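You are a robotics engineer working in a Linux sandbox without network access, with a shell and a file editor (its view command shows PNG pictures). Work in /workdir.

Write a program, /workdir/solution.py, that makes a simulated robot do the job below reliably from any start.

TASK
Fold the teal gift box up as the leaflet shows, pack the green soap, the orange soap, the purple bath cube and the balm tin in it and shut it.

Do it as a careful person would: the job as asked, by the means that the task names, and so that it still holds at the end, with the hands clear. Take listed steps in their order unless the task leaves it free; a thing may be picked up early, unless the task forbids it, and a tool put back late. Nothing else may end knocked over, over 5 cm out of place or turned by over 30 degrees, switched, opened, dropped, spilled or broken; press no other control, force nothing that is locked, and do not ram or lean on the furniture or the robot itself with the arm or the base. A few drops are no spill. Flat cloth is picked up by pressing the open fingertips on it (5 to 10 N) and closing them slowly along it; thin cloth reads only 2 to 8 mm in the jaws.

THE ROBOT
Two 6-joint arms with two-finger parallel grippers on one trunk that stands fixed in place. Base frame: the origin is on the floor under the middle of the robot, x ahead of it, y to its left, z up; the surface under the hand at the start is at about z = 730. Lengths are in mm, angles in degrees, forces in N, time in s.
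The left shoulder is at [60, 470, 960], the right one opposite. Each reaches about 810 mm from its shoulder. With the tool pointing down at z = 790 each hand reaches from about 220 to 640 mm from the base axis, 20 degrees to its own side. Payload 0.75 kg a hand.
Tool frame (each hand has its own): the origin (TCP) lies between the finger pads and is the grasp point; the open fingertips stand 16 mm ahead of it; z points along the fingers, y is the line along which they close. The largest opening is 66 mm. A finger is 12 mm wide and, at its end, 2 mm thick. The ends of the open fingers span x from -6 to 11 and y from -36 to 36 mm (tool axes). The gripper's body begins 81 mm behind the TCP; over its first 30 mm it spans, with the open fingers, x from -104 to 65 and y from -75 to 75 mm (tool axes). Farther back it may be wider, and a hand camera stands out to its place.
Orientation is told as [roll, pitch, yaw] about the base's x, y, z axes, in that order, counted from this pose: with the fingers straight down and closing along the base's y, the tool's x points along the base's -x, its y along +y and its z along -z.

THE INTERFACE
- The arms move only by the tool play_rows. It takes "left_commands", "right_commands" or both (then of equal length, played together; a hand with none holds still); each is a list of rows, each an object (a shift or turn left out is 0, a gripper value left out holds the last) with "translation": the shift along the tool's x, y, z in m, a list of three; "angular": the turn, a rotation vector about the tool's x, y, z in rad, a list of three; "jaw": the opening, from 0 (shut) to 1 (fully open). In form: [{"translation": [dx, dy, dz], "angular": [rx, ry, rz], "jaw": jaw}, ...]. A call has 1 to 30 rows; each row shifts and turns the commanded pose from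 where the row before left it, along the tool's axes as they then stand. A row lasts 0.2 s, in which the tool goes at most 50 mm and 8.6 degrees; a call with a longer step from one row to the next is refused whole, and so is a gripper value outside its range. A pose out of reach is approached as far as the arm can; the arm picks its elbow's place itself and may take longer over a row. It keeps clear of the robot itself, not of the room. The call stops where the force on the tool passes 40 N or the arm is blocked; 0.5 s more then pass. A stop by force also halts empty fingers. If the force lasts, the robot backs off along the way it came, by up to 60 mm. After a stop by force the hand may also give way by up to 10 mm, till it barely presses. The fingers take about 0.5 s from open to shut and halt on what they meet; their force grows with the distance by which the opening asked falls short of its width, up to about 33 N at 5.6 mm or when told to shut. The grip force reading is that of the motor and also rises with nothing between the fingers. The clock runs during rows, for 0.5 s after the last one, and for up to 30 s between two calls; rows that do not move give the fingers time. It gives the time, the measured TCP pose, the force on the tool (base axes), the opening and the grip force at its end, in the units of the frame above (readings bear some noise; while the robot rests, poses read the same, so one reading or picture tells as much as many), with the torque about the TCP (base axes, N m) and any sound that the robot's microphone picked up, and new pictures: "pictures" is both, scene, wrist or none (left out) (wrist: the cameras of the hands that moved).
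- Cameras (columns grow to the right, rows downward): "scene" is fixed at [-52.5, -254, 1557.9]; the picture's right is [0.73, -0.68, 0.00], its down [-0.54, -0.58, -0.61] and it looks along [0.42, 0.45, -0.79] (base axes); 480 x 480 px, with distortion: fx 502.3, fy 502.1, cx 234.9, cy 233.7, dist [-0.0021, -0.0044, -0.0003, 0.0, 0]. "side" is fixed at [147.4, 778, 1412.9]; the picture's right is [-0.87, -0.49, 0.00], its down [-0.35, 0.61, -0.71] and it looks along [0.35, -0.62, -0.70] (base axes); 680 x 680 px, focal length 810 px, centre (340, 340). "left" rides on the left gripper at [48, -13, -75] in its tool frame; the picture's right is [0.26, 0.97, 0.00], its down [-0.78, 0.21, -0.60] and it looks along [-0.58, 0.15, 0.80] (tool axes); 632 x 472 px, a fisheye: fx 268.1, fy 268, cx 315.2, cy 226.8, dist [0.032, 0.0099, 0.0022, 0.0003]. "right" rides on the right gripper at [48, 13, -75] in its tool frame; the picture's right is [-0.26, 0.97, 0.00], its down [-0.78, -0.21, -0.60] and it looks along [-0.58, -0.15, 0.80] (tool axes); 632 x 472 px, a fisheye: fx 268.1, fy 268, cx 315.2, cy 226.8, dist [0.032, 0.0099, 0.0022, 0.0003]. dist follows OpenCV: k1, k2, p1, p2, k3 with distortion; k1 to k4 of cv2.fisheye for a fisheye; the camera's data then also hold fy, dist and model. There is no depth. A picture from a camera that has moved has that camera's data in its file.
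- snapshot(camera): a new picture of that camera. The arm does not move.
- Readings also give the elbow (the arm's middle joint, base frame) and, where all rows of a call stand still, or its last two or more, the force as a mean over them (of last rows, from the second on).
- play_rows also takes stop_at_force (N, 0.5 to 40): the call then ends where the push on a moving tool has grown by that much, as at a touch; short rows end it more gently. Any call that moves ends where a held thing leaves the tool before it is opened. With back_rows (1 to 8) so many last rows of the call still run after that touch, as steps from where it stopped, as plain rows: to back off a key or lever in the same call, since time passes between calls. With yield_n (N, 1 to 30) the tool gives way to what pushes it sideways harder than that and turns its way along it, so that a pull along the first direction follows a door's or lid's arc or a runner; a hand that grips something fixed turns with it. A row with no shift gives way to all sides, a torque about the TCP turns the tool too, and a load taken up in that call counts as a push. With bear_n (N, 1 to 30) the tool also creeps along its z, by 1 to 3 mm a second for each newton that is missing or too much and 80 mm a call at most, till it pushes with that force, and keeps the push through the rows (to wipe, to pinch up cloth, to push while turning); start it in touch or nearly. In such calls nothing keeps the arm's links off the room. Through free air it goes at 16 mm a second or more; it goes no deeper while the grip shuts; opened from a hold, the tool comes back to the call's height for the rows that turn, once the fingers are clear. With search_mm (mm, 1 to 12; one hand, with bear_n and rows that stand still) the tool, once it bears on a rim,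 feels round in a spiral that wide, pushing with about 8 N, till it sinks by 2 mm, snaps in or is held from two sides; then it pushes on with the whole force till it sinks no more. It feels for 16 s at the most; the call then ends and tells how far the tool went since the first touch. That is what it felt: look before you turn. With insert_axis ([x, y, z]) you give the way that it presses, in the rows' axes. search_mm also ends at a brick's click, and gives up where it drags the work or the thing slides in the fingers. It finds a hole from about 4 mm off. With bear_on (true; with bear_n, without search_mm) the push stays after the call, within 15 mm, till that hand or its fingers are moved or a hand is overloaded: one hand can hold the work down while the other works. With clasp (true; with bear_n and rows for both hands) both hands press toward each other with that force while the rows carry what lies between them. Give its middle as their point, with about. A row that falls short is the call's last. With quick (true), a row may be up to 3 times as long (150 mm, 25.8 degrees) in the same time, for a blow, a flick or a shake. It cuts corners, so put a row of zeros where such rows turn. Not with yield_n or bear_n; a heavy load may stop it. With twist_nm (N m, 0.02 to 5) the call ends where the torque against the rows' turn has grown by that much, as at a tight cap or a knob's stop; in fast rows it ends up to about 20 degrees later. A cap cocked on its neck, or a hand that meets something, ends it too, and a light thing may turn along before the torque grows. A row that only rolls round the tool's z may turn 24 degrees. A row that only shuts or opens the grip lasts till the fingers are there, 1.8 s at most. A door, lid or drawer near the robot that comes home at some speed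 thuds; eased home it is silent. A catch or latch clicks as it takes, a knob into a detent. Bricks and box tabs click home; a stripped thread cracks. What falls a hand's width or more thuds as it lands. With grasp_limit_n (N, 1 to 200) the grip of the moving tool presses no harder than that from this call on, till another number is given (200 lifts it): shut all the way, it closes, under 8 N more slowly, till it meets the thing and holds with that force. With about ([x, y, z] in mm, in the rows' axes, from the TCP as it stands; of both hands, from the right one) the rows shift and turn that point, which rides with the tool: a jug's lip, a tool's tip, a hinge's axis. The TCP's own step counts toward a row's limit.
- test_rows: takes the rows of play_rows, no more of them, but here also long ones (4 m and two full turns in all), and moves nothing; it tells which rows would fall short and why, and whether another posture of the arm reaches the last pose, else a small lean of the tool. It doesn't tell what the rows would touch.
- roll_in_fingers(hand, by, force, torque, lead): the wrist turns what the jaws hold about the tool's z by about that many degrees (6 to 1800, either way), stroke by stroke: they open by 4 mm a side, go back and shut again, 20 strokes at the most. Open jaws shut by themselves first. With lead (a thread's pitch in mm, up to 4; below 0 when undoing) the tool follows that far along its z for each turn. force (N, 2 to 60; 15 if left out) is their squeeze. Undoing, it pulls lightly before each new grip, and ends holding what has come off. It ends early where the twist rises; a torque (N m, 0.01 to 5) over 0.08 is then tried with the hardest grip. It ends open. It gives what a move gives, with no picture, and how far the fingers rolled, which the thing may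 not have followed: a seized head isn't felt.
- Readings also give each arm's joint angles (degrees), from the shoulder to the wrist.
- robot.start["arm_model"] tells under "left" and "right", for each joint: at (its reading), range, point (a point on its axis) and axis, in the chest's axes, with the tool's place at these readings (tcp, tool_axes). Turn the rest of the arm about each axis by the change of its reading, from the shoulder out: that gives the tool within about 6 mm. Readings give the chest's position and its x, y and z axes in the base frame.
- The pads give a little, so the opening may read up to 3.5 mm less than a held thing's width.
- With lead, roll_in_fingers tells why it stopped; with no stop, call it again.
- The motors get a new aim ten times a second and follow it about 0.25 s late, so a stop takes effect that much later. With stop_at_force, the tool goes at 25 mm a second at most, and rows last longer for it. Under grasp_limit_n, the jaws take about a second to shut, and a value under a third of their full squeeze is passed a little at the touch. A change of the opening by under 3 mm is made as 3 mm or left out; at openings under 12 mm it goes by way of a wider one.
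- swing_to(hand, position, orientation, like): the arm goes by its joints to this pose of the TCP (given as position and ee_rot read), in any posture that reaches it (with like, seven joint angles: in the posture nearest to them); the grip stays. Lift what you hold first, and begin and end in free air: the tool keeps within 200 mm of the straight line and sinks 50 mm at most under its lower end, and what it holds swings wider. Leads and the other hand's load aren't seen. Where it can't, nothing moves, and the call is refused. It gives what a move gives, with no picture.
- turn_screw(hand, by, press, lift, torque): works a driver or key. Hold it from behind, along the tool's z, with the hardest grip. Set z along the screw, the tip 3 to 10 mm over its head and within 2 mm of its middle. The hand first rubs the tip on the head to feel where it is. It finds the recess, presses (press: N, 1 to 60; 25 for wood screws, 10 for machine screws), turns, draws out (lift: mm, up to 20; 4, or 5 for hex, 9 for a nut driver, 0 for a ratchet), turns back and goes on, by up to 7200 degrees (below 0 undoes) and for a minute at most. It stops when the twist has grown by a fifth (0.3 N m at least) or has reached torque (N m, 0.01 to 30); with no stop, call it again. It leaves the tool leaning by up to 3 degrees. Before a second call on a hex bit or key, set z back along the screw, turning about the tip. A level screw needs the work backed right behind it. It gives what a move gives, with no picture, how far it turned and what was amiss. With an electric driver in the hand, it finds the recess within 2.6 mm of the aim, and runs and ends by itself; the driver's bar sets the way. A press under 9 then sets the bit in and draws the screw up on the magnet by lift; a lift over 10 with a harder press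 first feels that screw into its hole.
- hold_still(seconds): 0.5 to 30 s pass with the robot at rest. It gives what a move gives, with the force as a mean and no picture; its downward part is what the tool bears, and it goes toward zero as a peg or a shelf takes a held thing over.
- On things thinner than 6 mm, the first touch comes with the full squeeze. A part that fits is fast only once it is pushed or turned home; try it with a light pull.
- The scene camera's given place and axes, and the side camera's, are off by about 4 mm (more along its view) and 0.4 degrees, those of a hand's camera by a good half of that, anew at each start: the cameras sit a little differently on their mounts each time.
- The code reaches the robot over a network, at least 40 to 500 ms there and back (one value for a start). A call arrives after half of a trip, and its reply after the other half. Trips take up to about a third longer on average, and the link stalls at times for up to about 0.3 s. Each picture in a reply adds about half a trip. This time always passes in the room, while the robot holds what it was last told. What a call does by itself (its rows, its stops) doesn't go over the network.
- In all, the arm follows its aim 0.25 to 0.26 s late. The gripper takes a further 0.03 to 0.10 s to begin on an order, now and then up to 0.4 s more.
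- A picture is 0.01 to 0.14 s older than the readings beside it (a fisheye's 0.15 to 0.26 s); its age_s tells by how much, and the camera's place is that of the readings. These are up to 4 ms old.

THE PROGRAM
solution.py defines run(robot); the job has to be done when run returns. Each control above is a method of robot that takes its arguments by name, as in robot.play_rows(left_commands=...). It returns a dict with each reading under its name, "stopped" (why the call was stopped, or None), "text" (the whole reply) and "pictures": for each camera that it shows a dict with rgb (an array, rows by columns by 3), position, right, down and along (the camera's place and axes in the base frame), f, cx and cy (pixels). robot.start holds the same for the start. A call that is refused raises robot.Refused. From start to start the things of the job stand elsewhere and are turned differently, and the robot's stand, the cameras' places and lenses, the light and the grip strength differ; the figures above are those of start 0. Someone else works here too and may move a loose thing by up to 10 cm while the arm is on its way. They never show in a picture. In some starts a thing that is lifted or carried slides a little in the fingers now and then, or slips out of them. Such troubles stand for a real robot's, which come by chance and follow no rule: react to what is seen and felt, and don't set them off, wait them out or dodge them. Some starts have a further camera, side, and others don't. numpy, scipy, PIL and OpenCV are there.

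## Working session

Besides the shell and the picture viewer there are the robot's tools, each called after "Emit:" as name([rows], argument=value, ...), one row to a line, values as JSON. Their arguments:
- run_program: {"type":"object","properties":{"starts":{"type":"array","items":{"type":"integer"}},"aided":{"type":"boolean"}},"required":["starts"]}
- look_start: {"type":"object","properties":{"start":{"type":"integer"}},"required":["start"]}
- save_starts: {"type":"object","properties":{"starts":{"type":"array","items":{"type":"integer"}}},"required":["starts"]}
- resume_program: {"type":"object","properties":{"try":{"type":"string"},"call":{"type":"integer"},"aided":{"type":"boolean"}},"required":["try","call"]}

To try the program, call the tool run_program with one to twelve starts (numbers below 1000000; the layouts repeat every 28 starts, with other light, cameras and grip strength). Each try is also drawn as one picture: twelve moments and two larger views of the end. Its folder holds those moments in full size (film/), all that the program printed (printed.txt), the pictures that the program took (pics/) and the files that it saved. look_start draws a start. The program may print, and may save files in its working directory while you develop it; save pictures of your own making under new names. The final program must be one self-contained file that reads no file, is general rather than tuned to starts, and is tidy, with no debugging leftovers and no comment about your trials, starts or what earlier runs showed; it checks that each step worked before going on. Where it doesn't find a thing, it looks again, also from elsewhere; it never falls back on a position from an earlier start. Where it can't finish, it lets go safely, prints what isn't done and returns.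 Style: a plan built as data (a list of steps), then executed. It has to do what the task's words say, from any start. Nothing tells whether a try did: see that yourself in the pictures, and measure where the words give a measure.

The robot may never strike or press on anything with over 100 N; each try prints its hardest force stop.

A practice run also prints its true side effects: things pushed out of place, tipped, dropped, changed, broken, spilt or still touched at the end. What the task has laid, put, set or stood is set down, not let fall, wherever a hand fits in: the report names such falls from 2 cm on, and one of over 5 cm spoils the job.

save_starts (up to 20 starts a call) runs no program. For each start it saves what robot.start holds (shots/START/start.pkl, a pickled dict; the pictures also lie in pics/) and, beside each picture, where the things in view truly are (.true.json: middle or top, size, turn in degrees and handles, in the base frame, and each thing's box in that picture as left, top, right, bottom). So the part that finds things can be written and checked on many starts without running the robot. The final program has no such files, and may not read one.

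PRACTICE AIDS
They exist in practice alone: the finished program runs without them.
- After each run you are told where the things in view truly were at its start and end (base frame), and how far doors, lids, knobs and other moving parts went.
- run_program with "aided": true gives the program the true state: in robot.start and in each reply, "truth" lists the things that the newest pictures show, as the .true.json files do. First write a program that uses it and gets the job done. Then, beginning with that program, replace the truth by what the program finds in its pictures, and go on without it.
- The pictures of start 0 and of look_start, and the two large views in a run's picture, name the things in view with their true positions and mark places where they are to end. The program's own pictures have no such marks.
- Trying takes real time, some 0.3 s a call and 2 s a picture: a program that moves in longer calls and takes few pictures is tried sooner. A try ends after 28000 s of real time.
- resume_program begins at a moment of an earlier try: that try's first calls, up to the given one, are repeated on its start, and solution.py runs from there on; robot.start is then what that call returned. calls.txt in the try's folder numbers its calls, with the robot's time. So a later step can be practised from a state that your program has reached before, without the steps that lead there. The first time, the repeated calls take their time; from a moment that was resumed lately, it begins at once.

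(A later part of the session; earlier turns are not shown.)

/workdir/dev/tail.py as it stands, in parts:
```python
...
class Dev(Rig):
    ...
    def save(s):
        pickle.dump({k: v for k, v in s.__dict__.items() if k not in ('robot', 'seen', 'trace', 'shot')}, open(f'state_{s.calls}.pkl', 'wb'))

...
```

View /workdir/runs/064_start45/film.png

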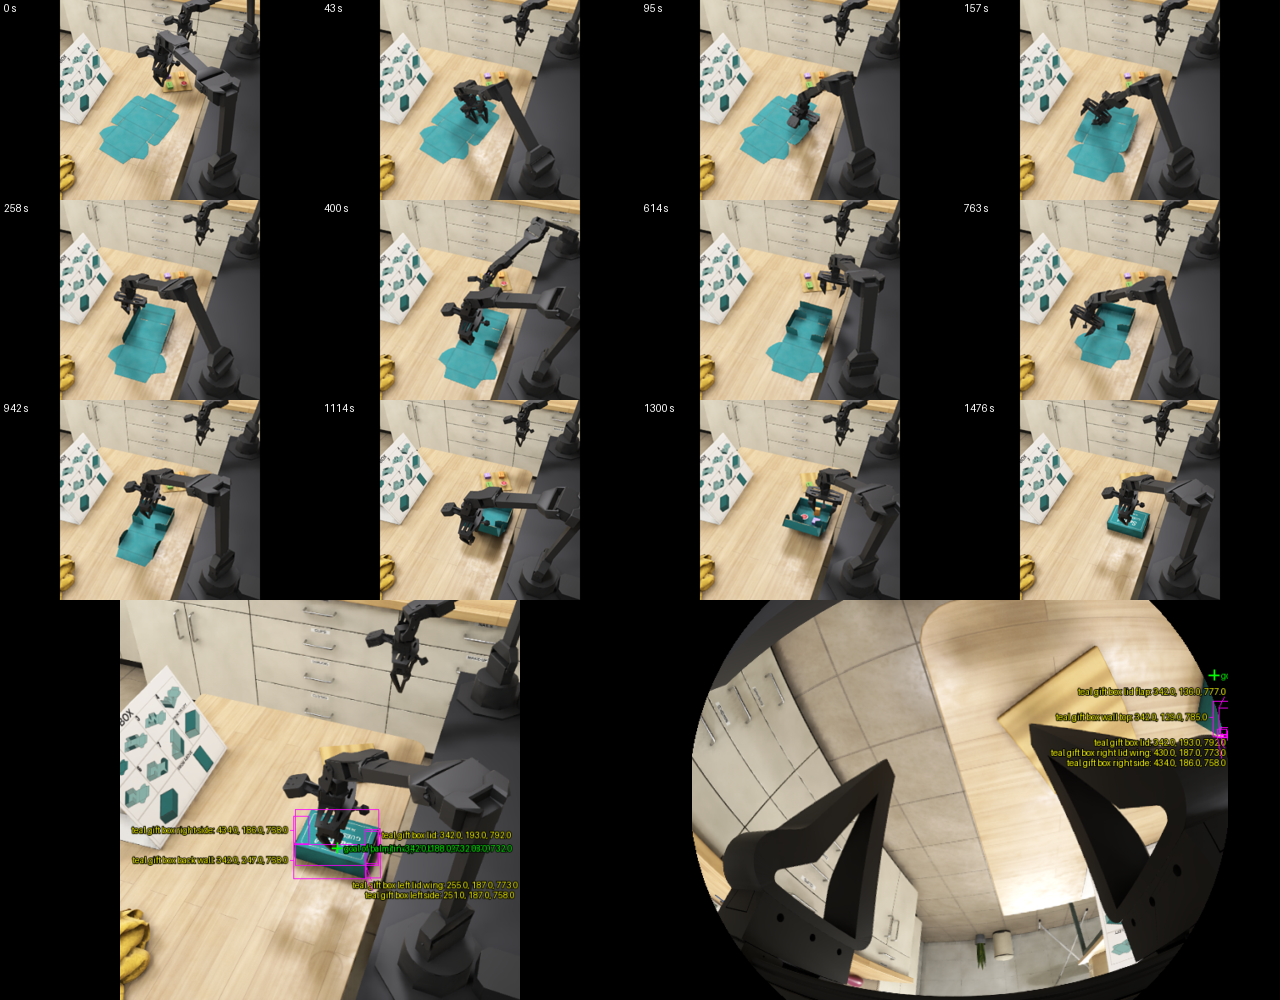

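```bash
cd /workdir && grep -n "##\|FAILED\|LOST\|MISS" runs/064_start45/trace.txt | cut -c1-220 | tail -30; cat runs/064_start45/printed.txt; cat src/i_packing.py
```

```text
195:192 t388 ## turn in the last ear | rs=85 ls=85 rfe=88/87 rbe=86/88 lbe=87 @351 253 -1
216:213 t434 ## roll the front wall over and lock it | rs=84 ls=85 rfe=88 lfe=86/88 rbe=86/88 lbe=87 @353 251 -1
235:231 t465 ## roll the front wall over and lock it | rs=85 ls=85 rfe=88 lfe=87 rbe=86/88 lbe=87 iw=2 @351 254 -1
252:247 t490 ## roll the front wall over and lock it | rs=85 ls=85 rfe=88 lfe=87 rbe=86/88 lbe=87 iw=16 @351 264 -2
269:263 t520 ## roll the front wall over and lock it | rs=85 ls=85 rfe=88 lfe=87 rbe=86 lbe=87 iw=23/25 @351 277 -2
302:296 t585 ## roll the front wall over and lock it | rs=87 ls=85 rfe=87 lfe=87 rbe=87 lbe=87 fw=25 wt=3/1 iw=21/25~3 @338 209 -1
314:308 t614 ## roll the front wall over and lock it | rs=87 ls=85 rfe=87 lfe=87 rbe=86 lbe=87 fw=20/18 wt=3/1 iw=73/79~3 @337 216 -2
359:352 t696 ## stand up the right lid wing | rbe=86 lbe=87 @335 153 -1
388:380 t743 ## stand up the right lid wing | rbe=86 lbe=87 @422 181 -0
404:395 t766 ## stand up the right lid wing | rbe=86 lbe=87 rlw=20 @420 179 2
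420:411 t797 ## stand up the right lid wing | rbe=86 lbe=87 rlw=86 @421 179 1
433:424 t824 ## stand up the left lid wing | rbe=86 lbe=87 rlw=93 @420 179 2
450:440 t852 ## stand up the left lid wing | rbe=86 lbe=87 rlw=93 llw=16 @420 178 1
465:454 t879 ## stand up the left lid wing | rbe=86 lbe=87 rlw=93 llw=32 @425 172 -1
479:468 t910 ## stand up the left lid wing | rbe=86 lbe=87 rlw=93 llw=86 @425 173 -1
494:483 t947 ## stand up the lid flap | rbe=86 lbe=87 rlw=94 llw=96/92 @429 172 -2
511:499 t972 ## stand up the lid flap | rbe=86 lbe=87 flap=13 rlw=94 llw=96/92 @428 170 -2
526:513 t995 ## stand up the lid flap | rbe=86 lbe=87 flap=26~3 rlw=93 llw=95 @426 158 -2
540:527 t1022 ## raise the back wall | rbe=87 lbe=87 flap=60 rlw=94 llw=95/92 @426 156 -2
542:529 t1026    look l pinch>approach>approach:1125 0.47 LOST rbe=87 lbe=87 flap=60 rlw=94 llw=95 @426 156 -2 moved[0. 0. 0.] err[-1.1 -1.6 -0.2]
584:571 t1110 ## pack the balm tin | rbe=86/88 lbe=87 bw=38 flap=61 rlw=92 llw=95/92 @341 124 -1
602:593 t1159 ## pack the purple bath cube | rbe=87 lbe=87 bw=38 flap=61 rlw=91 llw=95 @343 124 -1
618:613 t1196 ## pack the purple bath cube | rbe=87 lbe=87 bw=38 flap=61 rlw=91 llw=95 @342 122 -1
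632:628 t1226 ## pack the orange soap | rbe=87 lbe=87 bw=38 flap=61 rlw=91 llw=95/92 @343 124 -1
648:648 t1267 ## pack the orange soap | rbe=87 lbe=87 bw=38 flap=61 rlw=91 llw=94/92 @342 122 -1
657:657 t1289 FAILED Failed('the orange soap has slipped out') ['pack:2018', 'set_down:1985']
665:664 t1304 ## pack the orange soap | rbe=87 lbe=87 bw=38 flap=60 rlw=91 llw=94/92 @344 126 -1
681:684 t1342 ## pack the green soap | rbe=87 lbe=87 bw=38 flap=60 rlw=91 llw=94 @341 118 2
697:704 t1380 ## shut the lid | rbe=87 lbe=87 bw=38 flap=60 rlw=91 llw=94 @340 116 3
737:745 t1476 ## end rbe=87/90 lbe=87/90 bw=88 lid=84 flap=88/93~3 rlw=91 llw=94/91 @343 185 -0
pack the orange soap: the orange soap has slipped out
The box is folded, packed and shut.
# Where each item goes in the box, in the order of packing. One that the hand which takes it can't bring there
# is set down in the last slot, which both hands reach, and is moved on from there.
SLOTS = {"balm tin": (31, 34), "purple bath cube": (-31, 35), "orange soap": (31, -20), "green soap": (-31, -20)}
HANDOVER = SLOTS["green soap"]


def rim(item):
    """Points round an item's top face and their outward normals, as complex numbers."""
    length, width = ITEMS[item]
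    if item == "balm tin":
        normals = np.exp(2j * np.pi * np.arange(24) / 24)
        return normals * width / 2, normals
    shares = np.linspace(-0.8, 0.8, 6)
    points = np.r_[length / 2 + 0.5j * width * shares, length / 2 * shares + 0.5j * width]
    normals = np.repeat([1, 1j], 6)
    return np.r_[points, -points], np.r_[normals, -normals]


def fit_item(views, item, near, floor, reach=30):
    """Place and turn of an item near a point, from its colour and the edges of its top, and how well it fits."""
    half, (points, normals) = reach + 45, rim(item)
    grid = near + np.stack(np.meshgrid(*[np.arange(-half, half + 1.0)] * 2), -1)
    colours, slopes = [], []
    for view in views:
        colours.append(cv2.GaussianBlur(from_above(view, likeness(view[0], item), floor + ITEM_HEIGHT * 0.6, grid), (0, 0), 2))
        rgb = np.dstack([from_above(view, np.log(view[0].rgb[..., k] + 20), floor + ITEM_HEIGHT, grid) for k in range(3)])
        rgb = cv2.GaussianBlur(rgb, (0, 0), 1.0)
        slopes.append(np.dstack([cv2.Sobel(rgb, -1, 1, 0), cv2.Sobel(rgb, -1, 0, 1)]) / 8)
    colour, moves, best = np.mean(colours, 0), np.arange(-reach, reach + 1), (-1.0, None)

    def shifted(image, point):
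        return image[np.ix_(half + round(point.imag) + moves, half + round(point.real) + moves)]

    for yaw in range(0, 1 if item == "balm tin" else 180, 3):
        score = 0
        for point, normal in zip(points * np.exp(1j * np.radians(yaw)), normals * np.exp(1j * np.radians(yaw))):
            score = score + shifted(colour, 0.65 * point) - shifted(colour, point + 7 * normal)
            for slope in slopes:
                part = shifted(slope, point)
                score = score + np.tanh(norm(part[..., :3] * normal.real + part[..., 3:] * normal.imag) / 0.12) / len(slopes)
        if score.max() / len(points) > best[0]:
            row, column = np.unravel_index(score.argmax(), score.shape)
            best = (score.max() / len(points), vec(near[0] + moves[column], near[1] + moves[row], yaw))
    return best


def item_grip(turned, lean, behind):
    """In an item's frame, on its underside: jaws that lean about their closing line, away from where they grip."""
    along = -np.copysign(behind, lean) - 8 * sin(lean)
    return turn(Z, turned) @ shift(along, 0, 2 + 4.8 * sin(abs(lean))) @ turn(Y, lean) @ DOWN


def resting(place, floor):
    return shift(*place[:2], TABLE + floor) @ turn(Z, place[2])


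def in_box(rig, place):
    return (np.abs(apply(inverse(rig.world.box()), (*place[:2], 0))[:2]) < (88, 56)).all()


def awkwardness(rig, hand, pose, opening):
    """The cost of coming down to a pose from above; infinite where the hand would meet the box or the table's things."""
    points = apply(pose, hand_points(opening))
    gap = rig.world.gap(points)
    if gap < 2.5 or points[:len(BULK), 2].min() < TABLE + 34:
        return np.inf
    return 25 * max(0, 8 - gap) + rig.effort(hand, [shift(z=66) @ pose, shift(z=-8) @ pose], 3.5)


def slot(rig, point):
    return rig.world.box() @ shift(*point, CARD / 2)


def stopover(rig):
    """A free place on the table between the hands."""
    points = GRID[::3, ::3].reshape(-1, 2)
    room = rig.clearance[::3, ::3].ravel()
    before = apply(inverse(rig.world.box()), np.c_[points, np.zeros(len(points))])[:, 1] + 60
    cost = norm(points - (360, 0)) + 10 * (30 - room).clip(0) + 10 * (45 + before).clip(0) + 10 * (270 - points[:, 0]).clip(0)
    return resting((*points[cost.argmin()], 0), 0)


def plan_transfer(rig, item, place):
    """The hand, its grip on an item at a place, the width that it holds, and where it sets the item down with what grip."""
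    length, width = ITEMS[item]
    boxed, best, least = in_box(rig, place), None, np.inf
    targets = [(slot(rig, SLOTS[item]), 0, HANDS)]
    if not boxed:
        stops = (slot(rig, HANDOVER), 220), (stopover(rig), 700)
        targets += [(stop, detour, [RIGHT]) for stop, detour in stops if norm(stop[:2, 3] - place[:2]) > 40]
    for target, detour, hands in targets:
        for lean, hand, side, turned in product(np.arange(0.5, 38, 3), hands, (1, -1), range(0, 360, 30 if item == "balm tin" else 90)):
            held, behind = (length, 0) if turned % 180 else (width, (length - width) / 2)
            cost = detour + 6 * lean + 10 * (held - width)
            if cost < least:
                grip = item_grip(turned, side * lean, behind)
                cost += awkwardness(rig, hand, resting(place, CARD if boxed else BOARD) @ grip, held + 14)
            if cost < least:
                setting = item_grip(-90 * side, side * lean, behind)
                cost += awkwardness(rig, hand, target @ setting, held + 11)
            if cost < least:
                best, least = (hand, grip, held, target, setting), cost
    return best


def spot_item(rig, view, item, near, reach=14):
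    """How well an item's shape fits near a point in a hand's view, and its place; the fit is 0 where nothing looks like it."""
    clear, point = find_item([view], item, norm(GRID - near) < 40)
    fit, place = fit_item([view], item, point, TABLE + (CARD if in_box(rig, point) else BOARD), reach)
    return fit * (clear > 0.06), place


def locate(rig, item):
    """Looks for an item from right above one likely place after another; one that doesn't lie flat is a last resort."""
    views, unseen, best = rig.fixed_views(), WITHIN_REACH, (0.0, None)
    spots = [rig.places[item], np.median(list(rig.places.values()), 0), vec(330, 40), vec(330, -240), vec(460, -200), vec(460, 0)]
    while best[0] < 0.9 and spots and len(views) < 16:
        clear, point = find_item(views, item, unseen)
        point = point if clear > 0.1 else spots.pop(0)
        unseen = unseen & (norm(GRID - point) > 40)
        hover(rig, RIGHT, point - (55, 0), 170)
        views.append(rig.view(RIGHT))
        best = max(best, spot_item(rig, views[-1], item, point, 24), key=lambda found: found[0])
    if best[0] < 0.66:
        raise Failed(f"the {item} isn't found")
    rig.places[item] = best[1][:2]
    return best[1]


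def take(rig, hand, item, place, grip, held):
    """Looks at an item from close by, feels for what it lies on and grips it."""
    floor = CARD if in_box(rig, place) else BOARD
    rig.travel(hand, resting(place, 66) @ grip, 100 if hand == RIGHT else rig.world.height() + 50, jaw=OPEN)
    fit, found = spot_item(rig, rig.view(hand), item, place[:2])
    if fit < 0.6 or norm(found[:2] - place[:2]) > 25:
        raise Failed(f"the {item} isn't where it was")
    period = {"balm tin": 1, "purple bath cube": 90}.get(item, 180)
    found[2] = place[2] + (found[2] - place[2] + period / 2) % period - period / 2
    rig.move(hand, resting(found, 56) @ grip, jaw=held + 14 if fit > 0.85 or floor == CARD else OPEN, grasp_limit_n=200)
    rig.settle(hand, lambda: resting(found, floor + 22) @ grip)
    rig.move(hand, resting(found, 0 if floor == BOARD else floor) @ grip, step=4, hold=2)
    felt = (rig.tip(hand) - resting(found, -2) @ grip)[2, 3]
    if felt > 16:
        raise Failed(f"a finger has landed on the {item}")
    if floor == BOARD and felt > 5:
        rig.move(hand, resting(found, BOARD) @ grip, hold=1)
    rig.stay(hand, jaw=0, hold=5, grasp_limit_n=12)
    if not 12 < rig.arms[hand].width < 56:
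        raise Failed(f"the {item} isn't in the jaws")


def set_down(rig, hand, item, target, grip):
    """Carries a held item to a place, sees how it sits in the jaws, lowers it until it rests and lets go."""
    arm = rig.arms[hand]
    rig.travel(hand, shift(z=66) @ target @ grip, 72)
    if arm.width < 12:
        raise Failed(f"the {item} has slipped out")
    held = rig.tip(hand) @ inverse(grip)
    fit, found = fit_item([rig.view(hand)], item, held[:2, 3], held[2, 3], 14)
    along = np.cross(grip[:3, 1], Z)
    slid = apply(inverse(held), (*found[:2], held[2, 3])) @ along * (fit > 0.75)
    for share in (1.0, 0.7, 0.4, 0.0):
        pose = target @ shift(*-share * slid * along) @ grip
        if np.isfinite(awkwardness(rig, hand, pose, arm.width + 11)):
            break
    rig.settle(hand, lambda: shift(z=24) @ pose, 3)
    rig.move(hand, shift(z=-1) @ pose, step=4, hold=2)
    rig.release(hand, min(OPEN, arm.width + 12))
    rig.move(hand, shift(z=66) @ pose, step=15)
    rig.release(hand, OPEN)


def pack(rig, item):
    """Takes an item, sets it down in the box or on its way there, and looks where it lies."""
    place, rig.handed_over = rig.handed_over, None
    if place is None:
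        rig.park(LEFT)
        place = locate(rig, item)
    transfer = plan_transfer(rig, item, place)
    if in_box(rig, place) and (not transfer or rig.stances[item] >= 4):
        rig.packed.add(item)
        return
    if not transfer:
        raise Failed(f"neither arm can take the {item} to the box")
    hand, grip, held, target, setting = transfer
    rig.stances[item] += 1
    take(rig, hand, item, place, grip, held)
    origin = rig.goal(hand) @ inverse(grip)
    try:
        set_down(rig, hand, item, target, setting)
    except Failed:
        if 12 < rig.arms[hand].width < 56 and rig.arms[hand].grip > 4:
            set_down(rig, hand, item, origin, grip)
        raise
    rig.world.loosen(3, 1)
    fit, found = spot_item(rig, rig.look(hand) or rig.view(hand), item, target[:2, 3])
    if fit > 0.6 and norm(slot(rig, SLOTS[item])[:2, 3] - found[:2]) < 16:
        rig.packed.add(item)
    elif fit > 0.6:
        rig.handed_over = found
```

```bash
cd /workdir && python3 dev/tr.py 064_45 628 745 | cut -c1-210; cat src/z_plan.py; ls runs/064_start45/pics | tail -22
```

```text
628 look l pack:2024 0.90 @343 124 -1 moved[0.5 2. -0.2] err[1.5 0.2 0.3]
628 ## pack the orange soap | @343 124 -1
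629 L park:894 20 [-17 305 200][0 0 1] e[-1 0 1] F[6 -2 0] w66.0
632 R locate>hover>tr 8 [33 -309 167][0 0 1] e[-1 -1 -3] F[-8 -8 -2] w66.0
634 R take>tr 15 [55 -330 69][0 -18 -59] e[0 1 1] F[3 1 5] w66.0
636 R take:1967 2 [56 -333 58][0 -18 -65] e[-2 -1 -1] F[-7 -7 2] w47.1
637 R take>settle 5 [58 -332 33][0 -18 -65] e[1 0 0] F[2 2 4] w47.1
638 R take:1969 10 [58 -333 8][0 -19 -65] e[1 0 5] F[-7 -7 12] w47.3
639 R take:1974 2 [56 -334 10][0 -18 -65] e[-1 -1 -1] F[3 4 -8] w47.1
640 R take:1975 6 [57 -333 12][0 -18 -65] e[-1 0 1] F[4 5 0] w32.4
641 R set_down>tr 27 [-31 -9 70][0 -19 90] e[0 0 -1] F[1 2 3] w32.4
643 R set_down>settle 7 [-31 -3 27][0 -18 90] e[0 -2 -1] F[-8 -20 3] w32.4
644 R set_down:1995 9 [-31 1 6][0 -19 90] e[0 2 3] F[-5 -12 6] w32.2
645 R set_down>release 2 [-31 1 5][0 -19 90] e[0 2 2] F[7 14 -1] w44.3
646 R set_down:1997 5 [-31 -1 69][0 -18 90] e[0 0 -1] F[7 12 -5] w44.3
647 R set_down>release 2 [-31 0 72][0 -18 90] e[0 1 2] F[4 10 -3] w66.0
648 look r pack:2024 0.85 @342 122 -1 moved[-0.4 -1.9 0.2] err[1.1 -1.7 0.4]
648 ## pack the orange soap | @342 122 -1
649 R take>tr>park:894 18 [-27 -412 203][0 0 1] e[1 1 4] F[8 6 0] w66.0
650 L take>tr 20 [-30 -2 67][0 1 -90] e[-1 -1 0] F[1 -2 4] w66.0
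652 L take:1967 1 [-29 2 57][0 1 -92] e[0 0 0] F[0 -2 4] w47.1
653 L take>settle 6 [-29 3 25][0 1 -92] e[0 1 0] F[2 -2 4] w47.1
654 L take:1969 8 [-28 2 2][0 1 -93] e[1 0 -1] F[1 -3 3] w47.1
655 L take:1975 6 [-28 3 2][0 1 -93] e[0 1 -1] F[0 -1 5] w32.2
656 L set_down>tr 8 [31 -11 71][0 1 -90] e[0 1 2] F[5 -5 1] w0.0 !! r6 held thing left
657 L set_down>tr 4 [32 -13 74][0 0 -90] e[1 -2 5] F[2 -2 4] w0.0
657 FAILED Failed('the orange soap has slipped out') ['pack:2018', 'set_down:1985']
658 L regain>let_go:2059 3 [32 -14 74][0 0 -90] e[0 -1 0] F[2 -3 -1] w17.9
659 L regain>let_go>withdraw 6 [31 -14 161][0 0 -90] e[0 0 2] F[1 -1 -6] w17.9
660 L regain>park:894 17 [-15 308 200][0 -1 1] e[0 0 1] F[6 0 2] w66.0
661 L regain>inspect>tr 16 [-79 131 191][0 0 -89] e[0 -1 1] F[-4 5 0] w66.0
662 look l regain>inspect 0.78 @345 126 -0 moved[2.5 3.8 0.1] err[3.6 2.1 0.6]
663 L regain>inspect>tr 9 [80 133 189][0 0 -90] e[-1 1 0] F[-10 4 -2] w66.0
664 look l regain>inspect 0.92 @344 126 -1 moved[-1. -0.2 -0.1] err[2.5 1.8 0.5]
664 ## pack the orange soap | @344 126 -1
665 L park:894 16 [-15 303 200][0 0 0] e[2 -1 1] F[4 -2 -2] w66.0
668 R locate>hover>tr 16 [-11 -83 173][0 0 0] e[1 1 3] F[-8 -18 -3] w66.0
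670 R take>tr>park:894 16 [-30 -416 200][1 0 0] e[-1 0 0] F[7 7 1] w66.0
671 L take>tr 17 [-23 2 69][0 0 -60] e[0 -1 1] F[1 -2 4] w66.0
673 L take:1967 1 [-16 -19 58][0 1 -57] e[0 2 0] F[-6 9 1] w47.1
674 L take>settle 6 [-16 -20 24][0 1 -57] e[0 1 -1] F[0 0 5] w47.1
675 L take:1969 8 [-17 -19 2][0 1 -57] e[-1 2 -1] F[-4 6 6] w47.1
676 L take:1975 6 [-16 -21 1][0 0 -57] e[0 0 -1] F[-4 3 6] w35.1
677 L set_down>tr 11 [29 -10 67][0 1 -90] e[-2 1 -2] F[-6 7 3] w35.1
679 L set_down>settle 7 [32 2 27][0 0 -90] e[1 -1 0] F[1 -2 3] w35.1
680 L set_down:1995 9 [31 3 5][0 1 -90] e[0 1 3] F[-7 7 10] w32.4
681 L set_down>release 2 [31 3 5][0 1 -90] e[0 1 3] F[2 -2 0] w44.3
682 L set_down:1997 5 [31 3 67][0 1 -90] e[0 1 -1] F[0 -2 -6] w44.3
683 L set_down>release 2 [31 3 69][0 0 -90] e[0 0 0] F[5 -4 -5] w66.0
684 look l pack:2024 0.91 @341 118 2 moved[-2.9 -8. 2.9] err[1.7 0.8 -0.7]
684 ## pack the green soap | @341 118 2
685 L park:894 20 [1 312 199][-1 0 -2] e[0 0 0] F[7 -2 1] w66.0
688 R locate>hover>tr 12 [73 -210 169][0 0 -2] e[1 -1 0] F[-12 -13 -3] w66.0
690 R take>tr 14 [83 -213 69][0 -18 -62] e[0 2 0] F[3 2 4] w66.0
692 R take:1967 1 [81 -213 57][0 -19 -62] e[0 0 -2] F[-6 -7 3] w47.1
693 R take>settle 5 [81 -212 32][0 -19 -62] e[0 1 0] F[3 2 3] w47.1
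694 R take:1969 10 [82 -211 8][0 -18 -62] e[1 2 5] F[-6 -7 10] w47.6
695 R take:1974 2 [82 -213 11][0 -19 -62] e[0 0 1] F[13 14 -5] w47.1
696 R take:1975 6 [81 -213 12][0 -19 -62] e[0 0 1] F[6 7 0] w32.4
697 R set_down>tr 27 [-31 -9 70][0 -19 90] e[0 0 0] F[-4 -9 1] w32.4
699 R set_down>settle 7 [-31 -9 27][0 -18 90] e[0 -1 -1] F[1 -1 3] w32.4
700 R set_down:1995 9 [-30 -8 7][0 -19 90] e[1 0 3] F[-9 -17 5] w32.4
701 R set_down>release 2 [-30 -6 5][0 -19 90] e[1 1 2] F[-2 -7 4] w44.5
702 R set_down:1997 5 [-32 -9 68][0 -18 90] e[-1 -1 -3] F[-1 -2 -6] w44.5
703 R set_down>release 2 [-31 -9 70][0 -18 90] e[0 -1 0] F[-1 -3 -5] w66.0
704 look r pack:2024 0.91 @340 116 3 moved[-0.3 -1.9 0.5] err[1.4 -1.1 -0.2]
704 ## shut the lid | @340 116 3
705 R app>park:894 17 [-49 -404 200][0 0 -3] e[1 0 1] F[9 6 1] w66.0
706 L approach>app 19 [90 0 79][0 0 -90] e[-1 0 0] F[-1 1 4] w23.7
707 look l pinch>approach>approach 0.93 @340 116 3 moved[-0.1 0.1 -0.1] err[1.3 -0.9 -0.3]
708 L make_room>carry>pinch:1169 1 [90 0 79][0 0 -90] e[-1 0 0] F[-3 3 2] w23.7
709 L carry>pinch>settle 7 [91 0 33][0 0 -90] e[0 0 0] F[2 -2 4] w23.7
710 L make_room>carry>pinch:1182 2 [90 0 32][0 0 -90] e[-1 0 -1] F[-9 9 3] w1.0
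711 L carry>pinch>grip_card 1 [90 0 32][0 0 -90] e[-1 0 -1] F[-8 9 2] w1.0
712 L tuck_flap>make_room>carry:1264 9 [95 64 34][0 0 -93] e[0 2 -1] F[-9 7 2] w1.0
713 L make_room>carry>release 2 [90 0 34][0 0 -90] e[-1 2 0] F[-5 3 0] w26.0
714 L make_room>carry>withdraw 8 [91 -2 178][0 0 -90] e[0 0 -2] F[0 -1 -5] w26.0
715 L make_room>inspect>tr 11 [-79 131 190][0 0 -90] e[1 -1 1] F[8 -5 1] w66.0
716 look l tuck_flap>make_room>inspect 0.62 bw=38~30 @345 184 -0 moved[4.2 -0.7 -0.1] err[4.2 -2.3 -0. ]
717 L make_room>inspect>tr 17 [-33 101 188][0 0 0] e[-1 1 -1] F[-7 4 0] w66.0
718 look l tuck_flap>make_room>inspect 0.86 @343 184 -0 moved[-2. 0.2 0. ] err[2.2 -2.1 -0. ]
719 L app>park:894 8 [-16 246 201][0 0 0] e[-1 0 2] F[9 -2 -2] w66.0
720 R approach>app 29 [-28 -53 94][0 -68 90] e[0 -2 -3] F[-4 -11 4] w66.0
721 look r hold>approach>approach 0.87 @343 185 0 moved[-0.2 0.6 0.1] err[2. -1.5 0.1]
722 R tuck_flap>hold_front>hold:1136 1 [-28 -53 95][0 -68 89] e[0 -1 -2] F[-5 -8 4] w66.0
723 R hold_front>hold>settle 6 [-28 -51 61][0 -68 89] e[0 0 -1] F[-5 -9 6] w66.0
724 R tuck_flap>hold_front>hold:1138 3 [-29 -49 60][0 -68 90] e[-1 2 5] F[-6 -8 10] w66.0
725 R tuck_flap>hold_front>hold:1139 3 [-29 -49 60][0 -68 90] e[-1 2 5] F[0 -3 18] w66.0
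726 L tuck_flap>push_lid>tr 16 [40 239 70][-50 0 0] e[0 0 -2] F[-2 -2 5] w0.0
727 L shut_lid>tuck_flap>push_lid:1768 5 [40 196 82][-50 0 0] e[0 1 -2] F[9 2 -6] w0.0
728 L shut_lid>tuck_flap>push_lid:1772 8 [40 115 138][-50 0 0] e[0 0 -2] F[4 1 -5] w0.0
729 L shut_lid>tuck_flap>push_lid:1772 8 [41 39 137][-48 0 0] e[1 1 -1] F[-8 5 2] w0.0
730 L shut_lid>tuck_flap>push_lid:1772 8 [41 0 106][-44 0 0] e[1 0 0] F[-7 5 4] w0.0
731 L shut_lid>tuck_flap>push_lid:1775 7 [40 -24 126][-44 0 0] e[0 1 -2] F[-1 1 -6] w66.0
732 L shut_lid>tuck_flap>through:1785 22 [41 -6 93][-15 0 0] e[1 -4 4] F[8 -10 0] w54.3
733 L shut_lid>tuck_flap>through:1785 8 [41 -17 64][8 -1 0] e[1 -3 2] F[-6 4 3] w54.5
734 R shut_lid>tuck_flap>withdraw 6 [-28 -93 88][0 -68 90] e[0 0 -1] F[6 10 -9] w66.0
735 L shut_lid>tuck_flap>through:1785 15 [40 -22 66][-10 0 0] e[0 2 -1] F[7 -4 2] w64.7
736 L shut_lid>tuck_flap>through:1785 15 [42 -24 64][-5 0 0] e[2 2 7] F[-9 11 21] w65.4
737 L shut_lid>withdraw 9 [40 -26 212][-5 0 0] e[0 0 -2] F[0 0 -5] w64.5
739 R hover>tr>park:894 30 [-33 -474 202][0 0 0] e[0 0 3] F[8 7 0] w66.0
740 L shut_lid>hover>tr 6 [48 -48 213][0 0 0] e[0 2 -1] F[-10 10 -2] w64.5
742 L shut_lid>inspect>tr 7 [-30 -61 158][0 0 0] e[2 -1 -1] F[9 -10 -2] w64.5
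743 look l shut_lid>inspect 0.77 bw=88 lid=85 flap=88/93~3 @343 184 -0 moved[0.1 -0.1 -0.3] err[1.2 -1.6 -0.3]
744 L shut_lid>inspect>tr 8 [-31 100 160][0 0 0] e[1 0 1] F[7 -6 -1] w64.5
745 look l shut_lid>inspect 0.76 flap=88/93~3 @343 185 -0 moved[0.1 0.3 -0.1] err[1.2 -1.3 -0.4]
745 ## end flap=88/93~3 @343 185 -0
def at_least(angle, *panels):
    return lambda rig: all(rig.world.angle(panel) >= angle and panel not in rig.world.unsure() for panel in panels)


def build_plan():
    """The steps in their order: what each is, its stroke with arguments, its check, and how many strokes it may take."""
    ears, last_ear = ("left back ear", "right back ear", "right front ear"), ("left front ear",)
    return [
        ("find the blank", survey, (), lambda rig: rig.clearance is not None, 2),
        ("lift a side", lift_a_side, (), lambda rig: max(map(rig.world.angle, SIDES)) >= LIFTED, 16),
        *((f"stand up the {side}", stand_up, (side, 86, "sides"), at_least(81, side), 16) for side in SIDES),
        ("turn in three ears", turn_ears, (ears, -55), at_least(76, *ears), 4),
        ("turn in the last ear", turn_ears, (last_ear, 74), at_least(76, *last_ear), 4),
        ("roll the front wall over and lock it", fold_front, (), lambda rig: bool(rig.world.locked), 26),
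        *((f"stand up the {wing}", stand_up, (wing, 91, "wings"), at_least(87.5, wing), 18)
          for wing in ("right lid wing", "left lid wing")),
        ("stand up the lid flap", stand_up, ("lid flap", 62, "wings"), at_least(50, "lid flap"), 16),
        ("raise the back wall", raise_back, (), at_least(25, "back wall"), 3),
        *((f"pack the {item}", pack, (item,), lambda rig, item=item: item in rig.packed, 9) for item in SLOTS),
        ("shut the lid", shut_lid, (), at_least(84, "lid", "back wall"), 7),
    ]


def let_go(rig):
    """Opens any jaws that are down at the work and lifts them clear; a hand that holds the work down goes last."""
    for hand, arm in sorted(rig.arms.items(), key=lambda item: norm(item[1].push)):
        if rig.tip(hand)[2, 3] < TABLE + 150:
            arm.relax()
            rig.stay(hand, jaw=min(OPEN, arm.width + 18), hold=2, grasp_limit_n=200)
            rig.withdraw(hand, 25, 160)


def regain(rig):
    """After a stroke that went wrong: lets go, clears the hands away, the upper one first, and measures the box anew."""
    let_go(rig)
    for hand in sorted(HANDS, key=lambda hand: -rig.tip(hand)[2, 3]):
        rig.park(hand)
    if rig.clearance is not None:
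        rig.troubled = True
        rig.world.loosen(8, 3)
        inspect(rig)


def carry_out(rig, name, stroke, arguments, done, tries):
    """Repeats a step's stroke until its check holds; tells whether it does."""
    upset = False
    for left in range(tries, -1, -1):
        try:
            if upset:
                regain(rig)
            upset = False
            if done(rig):
                return True
            if left:
                stroke(rig, *arguments)
        except (Failed, rig.robot.Refused) as trouble:
            print(f"{name}: {trouble}")
            upset = True
    return False


def execute(rig, plan):
    for number, step in enumerate(plan):
        if not carry_out(rig, *step):
            let_go(rig)
            print("Not done:", "; ".join(name for name, *_ in plan[number:]))
            return
    print("The box is folded, packed and shut.")


def run(robot):
    execute(Rig(robot), build_plan())
749_right.json
749_right.png
751_right.json
751_right.png
758_right.json
758_right.png
764_right.json
764_right.png
767_left.json
767_left.png
776_left.json
776_left.png
778_left.json
778_left.png
782_right.json
782_right.png
802_left.json
802_left.png
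804_left.json
804_left.png
806_left.json
806_left.png
```

```bash
cd /workdir && ls runs/064_start45/pics | tail -50 | grep png | tr '\n' ' '; sed -n 700,790p runs/064_start45/calls.txt | cut -c1-150 | grep -n snap
```

```text
694_right.png 701_right.png 707_right.png 710_left.png 722_left.png 724_left.png 726_scene.png 727_side.png 729_right.png 732_left.png 738_left.png 744_left.png 746_scene.png 747_side.png 749_right.png 751_right.png 758_right.png 764_right.png 767_left.png 776_left.png 778_left.png 782_right.png 802_left.png 804_left.png 806_left.png 5:704 1380.3 s snapshot
8:707 1389.7 s snapshot
17:716 1404.7 s snapshot
19:718 1409.7 s snapshot
22:721 1419.2 s snapshot
42:741 1470.2 s snapshot
44:743 1473.0 s snapshot
46:745 1476.3 s snapshot
```

```bash
cd /workdir && python3 -c "
from PIL import Image
fs=['729_right','732_left','738_left','744_left','758_right','764_right']
W=Image.new('RGB',(632*2,472*3))
for i,f in enumerate(fs): W.paste(Image.open(f'runs/064_start45/pics/{f}.png'),(632*(i%2),472*(i//2)))
W.save('/tmp/o.png')"
```

```text
(no output)
```

View /tmp/o.png

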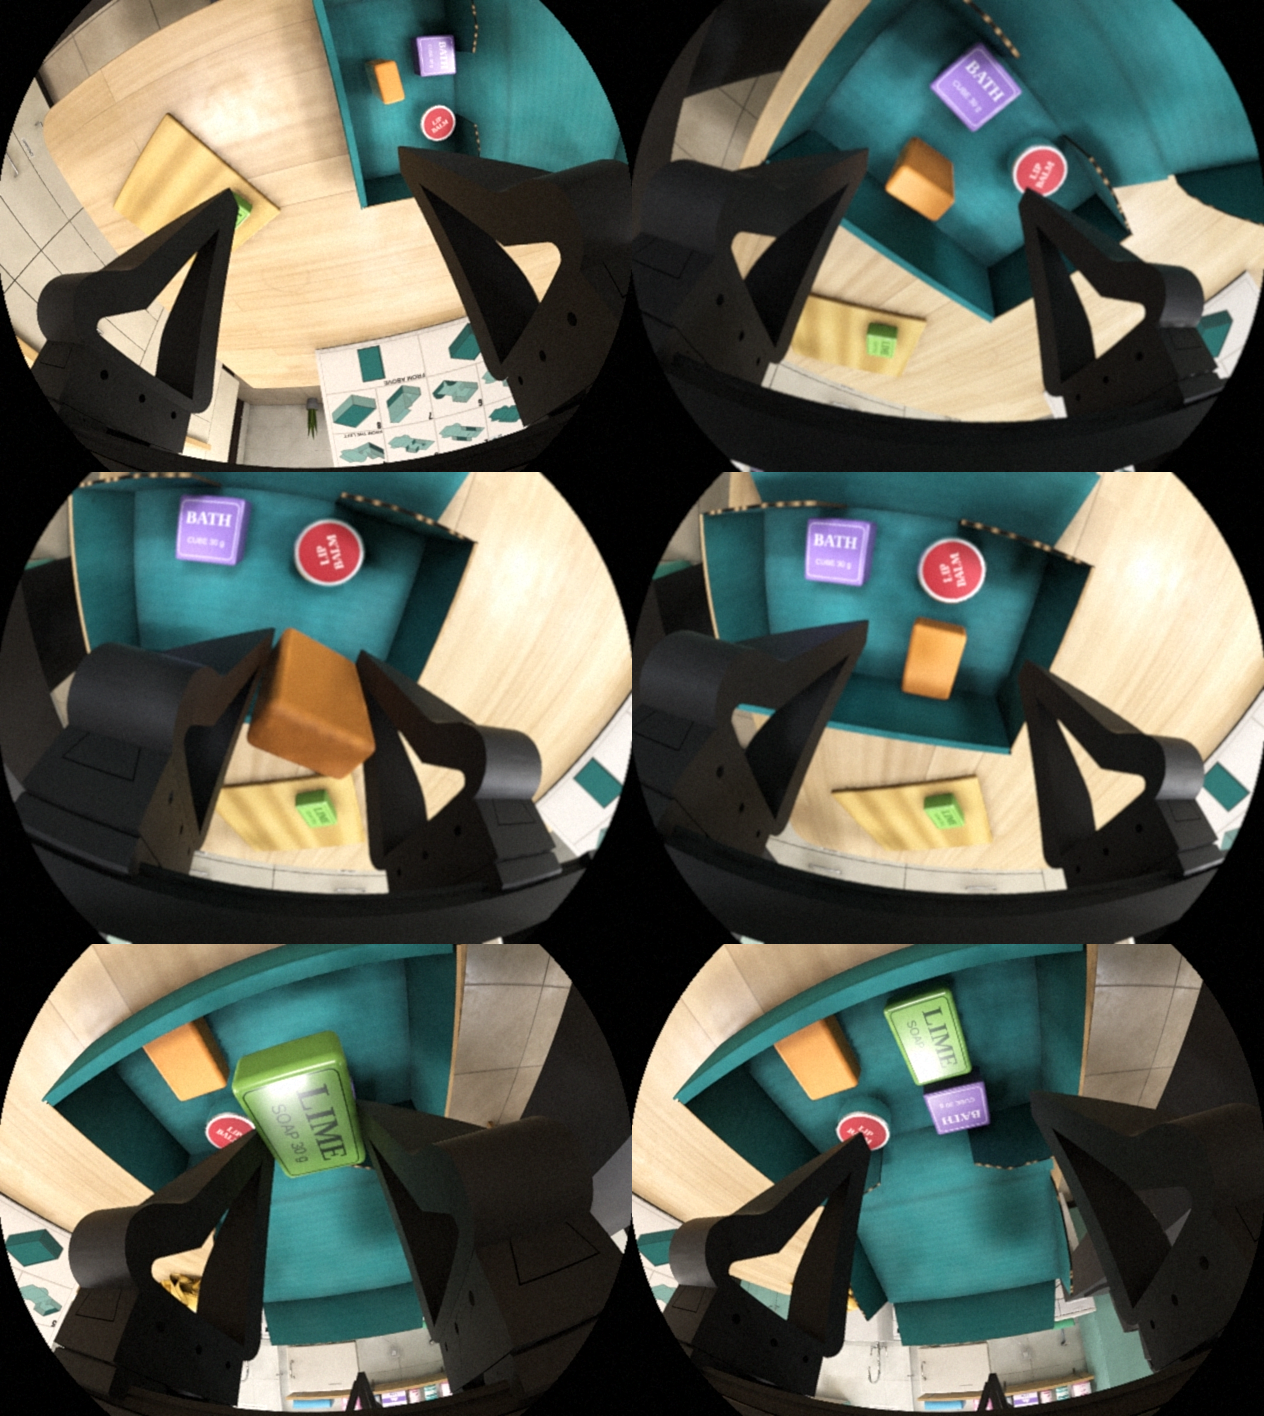

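```bash
cd /workdir && cat dev/item_set.py dev/item_eval.py dev/lib.py; grep -h "FAILED" runs/06[124]_*/trace.txt | sed 's/.*Failed(//' | cut -c1-70 | sort | uniq -c; cat src/b_blank.py | head -80
```

```text
"""collects hand views of the items with their truth -> /tmp/items.pkl"""
import sys; exec(open('/workdir/dev/lib.py').read())
out = []
for d in sorted(glob.glob('/workdir/runs/0[4-9]*_start*')):
    run = d.split('/')[-1]
    try: chains, seen = load(d + '/seen.pkl')
    except Exception as e: continue
    if not os.path.exists(d + '/trace.txt'): continue
    marks = [(int(l.split()[0]), l.split('## pack the ')[1].split(' |')[0]) for l in open(d + '/trace.txt') if '## pack the ' in l]
    for s in seen:
        kind = [k for k in ('locate', 'take', 'set_down', 'pack:') if k in s['where'].split('>')[-1] + (':' if ':' not in s['where'] else '')]
        if not kind or not marks or s['call'] <= marks[0][0]: continue
        item = [m for c, m in marks if c < s['call']][-1]
        if item not in s['fresh']: continue
        w = World(chains); w.x = s['x'].copy()
        try: p = picture_of(run, s)
        except Exception as e: continue
        out.append(dict(run=run, call=s['call'], kind=kind[0], hand=s['hand'], item=item, true={i: s['fresh'].get(i) for i in ITEMS}, name=p.name, data=s['data'], mount=s['mount'], width=s['width'], cam=w.tip(s['hand'], s['q']) @ s['mount'], box=w.box()))
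pickle.dump(out, open('/tmp/items.pkl', 'wb'))
print(Counter((o['item'], o['kind']) for o in out))
"""item_eval.py [item-substring] [kinds] [patch.py] : how the item finder does on the collected views"""
import sys; exec(open('/workdir/dev/lib.py').read())
want = sys.argv[1] if len(sys.argv) > 1 else ''; kinds = sys.argv[2].split(',') if len(sys.argv) > 2 else ['locate', 'take']
if len(sys.argv) > 3: exec(open(sys.argv[3]).read())
def view_of(o):
    d = dict(o['data']); d['rgb'] = cv2.imread(o['name'])[..., ::-1]; p = Picture(d); p.hide_fingers(o['mount'], o['width']); return p, o['cam']
class R: pass
rows = []
for n, o in enumerate(pickle.load(open('/tmp/items.pkl', 'rb'))):
    if want not in o['item'] or o['kind'] not in kinds: continue
    (x, y, z), yaw, tilt = o['true'][o['item']]
    if tilt > 5 or z > 752: continue
    v = view_of(o); rig = R(); rig.world = R(); rig.world.box = lambda: o['box']
    px = v[0].pixels(apply(inverse(v[1]), vec((x, y, z + 9))))
    fit, place = spot_item(rig, v, o['item'], o['cam'][:2, 3] + (55, 0), 24) if o['kind'] == 'locate' else spot_item(rig, v, o['item'], vec(x + 4, y - 3), 14)
    period = {"balm tin": 1, "purple bath cube": 90}.get(o['item'], 180)
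    e = norm(place[:2] - (x, y)); ey = (place[2] - yaw + period / 2) % period - period / 2
    rows.append((fit, e, ey, n, o['run'], o['call'], o['kind'], o['item'], px[0].round()))
for kind in kinds:
    r = sorted(x for x in rows if x[6] == kind); ok = [x for x in r if x[1] < 12 and abs(x[2]) < 12]
    print(kind, len(r), 'right', len(ok), 'fits', np.percentile([x[0] for x in ok], (0, 5, 25, 50, 100)).round(2).tolist(), 'err', np.percentile([x[1] for x in ok], (50, 90)).round(1))
    for x in r:
        if x not in ok: print('   wrong %.2f %.0f %.0f' % x[:3], *x[3:])
"""the dev build in one namespace, for offline use"""
import sys, glob
sys.path.insert(0, '/workdir/dev')
from build import build
open('/tmp/built.py', 'w').write(build(['film=0']))
exec(compile(open('/tmp/built.py').read(), '/tmp/built.py', 'exec'), globals())
def load(path): return Loader(open(path, 'rb')).load()
def rundir(run): return sorted(glob.glob(f'/workdir/runs/{run}*'))[-1]
_files = {}
def picture_of(run, s, hide=True):
    import json
    if run not in _files: _files[run] = [(f[:-4] + 'png', json.load(open(f))) for f in sorted(glob.glob(rundir(run) + '/pics/*.json'), key=lambda f: int(f.split('/')[-1].split('_')[0])) if f.endswith(('left.json', 'right.json'))]
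    name = min(_files[run], key=lambda e: norm(vec(*e[1]['position']) - s['data']['position']) + norm(vec(*e[1]['along']) - s['data']['along']) + abs(e[1].get('age_s', 0) - s['data']['age_s']))[0]
    d = dict(s['data']); d['rgb'] = cv2.imread(name)[..., ::-1]
    p = Picture(d); p.name = name
    if hide: p.hide_fingers(s['mount'], s['width'])
    return p
def parts(hand,w):
    sy=-1 if hand=='left' else 1
    B=dict(rail=((-36,28),(-77,77),(92,128)),block=((-124,-36),(-25,25),(110,160)),stalk=((20,63),(sy*13-16,sy*13+16),(82,112)),body=((-33,33),(-33,33),(128,240)))
    for s in(1,-1):
        for h0,h1 in((0,6),(6,14),(14,24),(24,36),(36,50),(50,66),(66,92)):
            h=min((h0+h1)/2,66); B[f'f{s}_{h0}']=((-4.8-.35*h,4.8+.21*h),tuple(sorted((s*w/2,s*(w/2+2.7+.4*h)))),(h0,h1))
    return B
_clouds={}
def cloud(hand,w,gap=6):
    key=hand,round(w),gap
    if key not in _clouds:
        P=[];N=[]
        for n,b in parts(hand,round(w)).items():
            g=np.stack(np.meshgrid(*[np.linspace(a,c,int((c-a)/gap)+2) for a,c in b],indexing='ij'),-1); m=np.ones(g.shape[:3],bool); m[1:-1,1:-1,1:-1]=0
            P.append(g[m]*(1,1,-1)); N+=[n]*m.sum()
        _clouds[key]=np.vstack(P),np.array(N)
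    return _clouds[key]
def hands(TL,wl,TR,wr,gap=6):
    P,N=cloud('left',wl,gap); P=apply(inverse(TR)@TL,P)*(1,1,-1); best=(1e9,)
    for n,b in parts('right',wr).items():
        b=np.array(b,float); d=np.maximum(b[:,0]-P,P-b[:,1]); d=norm(np.maximum(d,0))+np.minimum(d.max(1),0); best=min(best,(round(d.min()),str(N[d.argmin()]),n))
    return best
def angles_of(**k):
    inv={v:n for n,v in SHORT.items()}; a=np.zeros(14)
    for s,v in k.items(): a[INDEX[inv[s]]-1]=v
    return a
def card(hand,T,w,angles,skip=(),hmin=14,gap=6):
    P,N=cloud(hand,w,gap); k=-P[:,2]>=hmin; P=apply(T,P[k]); N=N[k]; res=[(round(P[:,2].min()),str(N[P[:,2].argmin()]),'table')]
    for i,M in enumerate(placed_panels(np.eye(4),angles)):
        if SHORT[NAMES[i]] in skip: continue
        Q=apply(inverse(M),P); o=np.maximum((Q[:,:2]@BOUNDS[i,:,:2].T+BOUNDS[i,:,2]).max(1),0); d=np.hypot(o,Q[:,2]); res.append((round(d.min()),str(N[d.argmin()]),SHORT[NAMES[i]]))
    return sorted(res)[:3]
      1 "a pose is out of the left arm's reach") ['lift_a_side:1434', 'lever:1
      2 "a pose is out of the left arm's reach") ['stand_up:1463', 'bend:1431'
      1 "the balm tin isn't in the jaws") ['pack:2015', 'take:1977']
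      1 "the jaws didn't shut on the card") ['stand_up:1440', 'make_room:1259'
      1 "the jaws didn't shut on the card") ['stand_up:1445', 'bend:1410', 'pi
      2 "the jaws didn't shut on the card") ['stand_up:1463', 'bend:1428', 'pi
      2 "the orange soap isn't where it was") ['pack:1996', 'take:1945']
      1 "the purple bath cube isn't where it was") ['pack:1996', 'take:1945']
      1 'the green soap has slipped out') ['pack:1999', 'set_down:1966']
      1 'the orange soap has slipped out') ['pack:2018', 'set_down:1985']
      5 'the right hand is held off its place') ['fold_front:1680', 'roll_over
CARD = 1.5


def mirrored(outline):
    return [(-x, y) for x, y in outline][::-1]


def symmetric(outline):
    return outline + mirrored(outline)


SIDE = [(91, -57.2), (145, -57.2), (145, 57.2), (91, 57.2)]
BACK_EAR = [(93.7, 57.2), (143.5, 57.2), (143.5, 96), (133.5, 116.3), (93.7, 116.3)]
FRONT_EAR = [(x, -y) for x, y in BACK_EAR][::-1]
WING = [(87.3, 119), (96, 120.5), (105, 126.3), (115, 137), (125, 152.3), (134.5, 170.5), (134.5, 202.5), (87.3, 220.5)]

# The blank laid flat, seen from its inside: x along the base, y toward the lid.
# Each panel has its parent, a point on its crease, the crease's axis and its outline.
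PANELS = {
    "base": (None, (0, 0), (1, 0), symmetric([(91, -59.6), (91, 59.6)])),
    "right side": ("base", (91, 0), (0, -1), SIDE),
    "left side": ("base", (-91, 0), (0, 1), mirrored(SIDE)),
    "right front ear": ("right side", (118, -57.2), (-1, 0), FRONT_EAR),
    "left front ear": ("left side", (-118, -57.2), (-1, 0), mirrored(FRONT_EAR)),
    "right back ear": ("right side", (118, 57.2), (1, 0), BACK_EAR),
    "left back ear": ("left side", (-118, 57.2), (1, 0), mirrored(BACK_EAR)),
    "front wall": ("base", (0, -59.6), (-1, 0), symmetric([(91.5, -113.5), (91.5, -59.6)])),
    "wall top": ("front wall", (0, -113.5), (-1, 0), symmetric([(89, -118.4), (89, -113.5)])),
    "inner wall": ("wall top", (0, -118.4), (-1, 0), symmetric([(86, -171.5), (88.7, -118.4)])),
    "back wall": ("base", (0, 59.6), (1, 0), symmetric([(91, 59.6), (91, 113.5)])),
    "lid": ("back wall", (0, 113.5), (1, 0), symmetric([(87.3, 113.5), (87.3, 225.2)])),
    "lid flap": ("lid", (0, 225.2), (1, 0), symmetric([(83, 225.2), (72, 272)])),
    "right lid wing": ("lid", (87.3, 186.5), (0, -1), WING),
    "left lid wing": ("lid", (-87.3, 186.5), (0, 1), mirrored(WING)),
}
NAMES = list(PANELS)
INDEX = {name: i for i, name in enumerate(NAMES)}
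PARENT = [INDEX.get(PANELS[name][0]) for name in NAMES]
# A crease's frame has x along the crease, y toward the panel and z out of the parent's inside face.
CREASE = [frame([(*axis, 0), (-axis[1], axis[0], 0), Z], (*point, 0)) for _, point, axis, _ in PANELS.values()]

LENGTH = {name: apply(inverse(CREASE[INDEX[name]]), [(x, y, 0) for x, y in PANELS[name][3]])[:, 1].max() for name in NAMES}


def carried_by():
    """For each panel, which creases move it."""
    table = np.eye(len(NAMES), dtype=bool)
    for i in range(1, len(NAMES)):
        table[i] |= table[PARENT[i]]
    return table[:, 1:]


def borders():
    """Per panel its bounding lines; and points along all outlines, with their outward normals and panels."""
    lines = np.zeros((len(NAMES), 8, 3))
    lines[:, :, 2] = -1e3
    points, normals, owners = [], [], []
    for i, name in enumerate(NAMES):
        outline = np.array(PANELS[name][3], float)
        for j, (a, b) in enumerate(zip(outline, np.roll(outline, -1, 0))):
            normal = vec(b[1] - a[1], a[0] - b[0]) / norm(b - a)
            lines[i, j] = *normal, -normal @ a
            count = max(1, int(norm(b - a) / 5))
            for k in range(count):
                x, y = a + (b - a) * (k + 0.5) / count
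                if y < -171 and 30 < abs(x) < 71:
                    if not 37 < abs(x) < 64:
                        continue
                    y -= 2.3
                points.append((x, y, 0))
                normals.append((*normal, 0))
                owners.append(i)
    return lines, np.array(points), np.array(normals), np.array(owners)


CARRIED = carried_by()
BOUNDS, EDGE_POINTS, EDGE_NORMALS, EDGE_OWNERS = borders()


def placed_panels(base, angles):
```

```bash
cd /workdir && python3 dev/tr.py 064_54 | grep -n -i "tin" | cut -c1-200; grep -n "FAILED" runs/064_start5[348]/trace.txt | cut -c1-250
```

```text
30:560 ## balm tin | bw=40 @343 112 -1
31:572 FAILED Failed("the balm tin isn't in the jaws") ['pack:2015', 'take:1977']
32:579 ## balm tin | @343 113 -1
33:599 ## balm tin | @343 110 -0
runs/064_start53/trace.txt:461:450 t852 FAILED Failed("a pose is out of the left arm's reach") ['stand_up:1463', 'bend:1431', 'follow:846', 'postures:826']
runs/064_start53/trace.txt:637:620 t1170 FAILED Failed("the jaws didn't shut on the card") ['stand_up:1463', 'bend:1428', 'pinch:1187', 'grip_card:1145']
runs/064_start54/trace.txt:582:572 t1185 FAILED Failed("the balm tin isn't in the jaws") ['pack:2015', 'take:1977']
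runs/064_start58/trace.txt:408:398 t921 FAILED Failed("a pose is out of the left arm's reach") ['stand_up:1463', 'bend:1431', 'follow:846', 'postures:826']
runs/064_start58/trace.txt:596:578 t1322 FAILED Failed("the jaws didn't shut on the card") ['stand_up:1463', 'bend:1428', 'pinch:1187', 'grip_card:1145']
```

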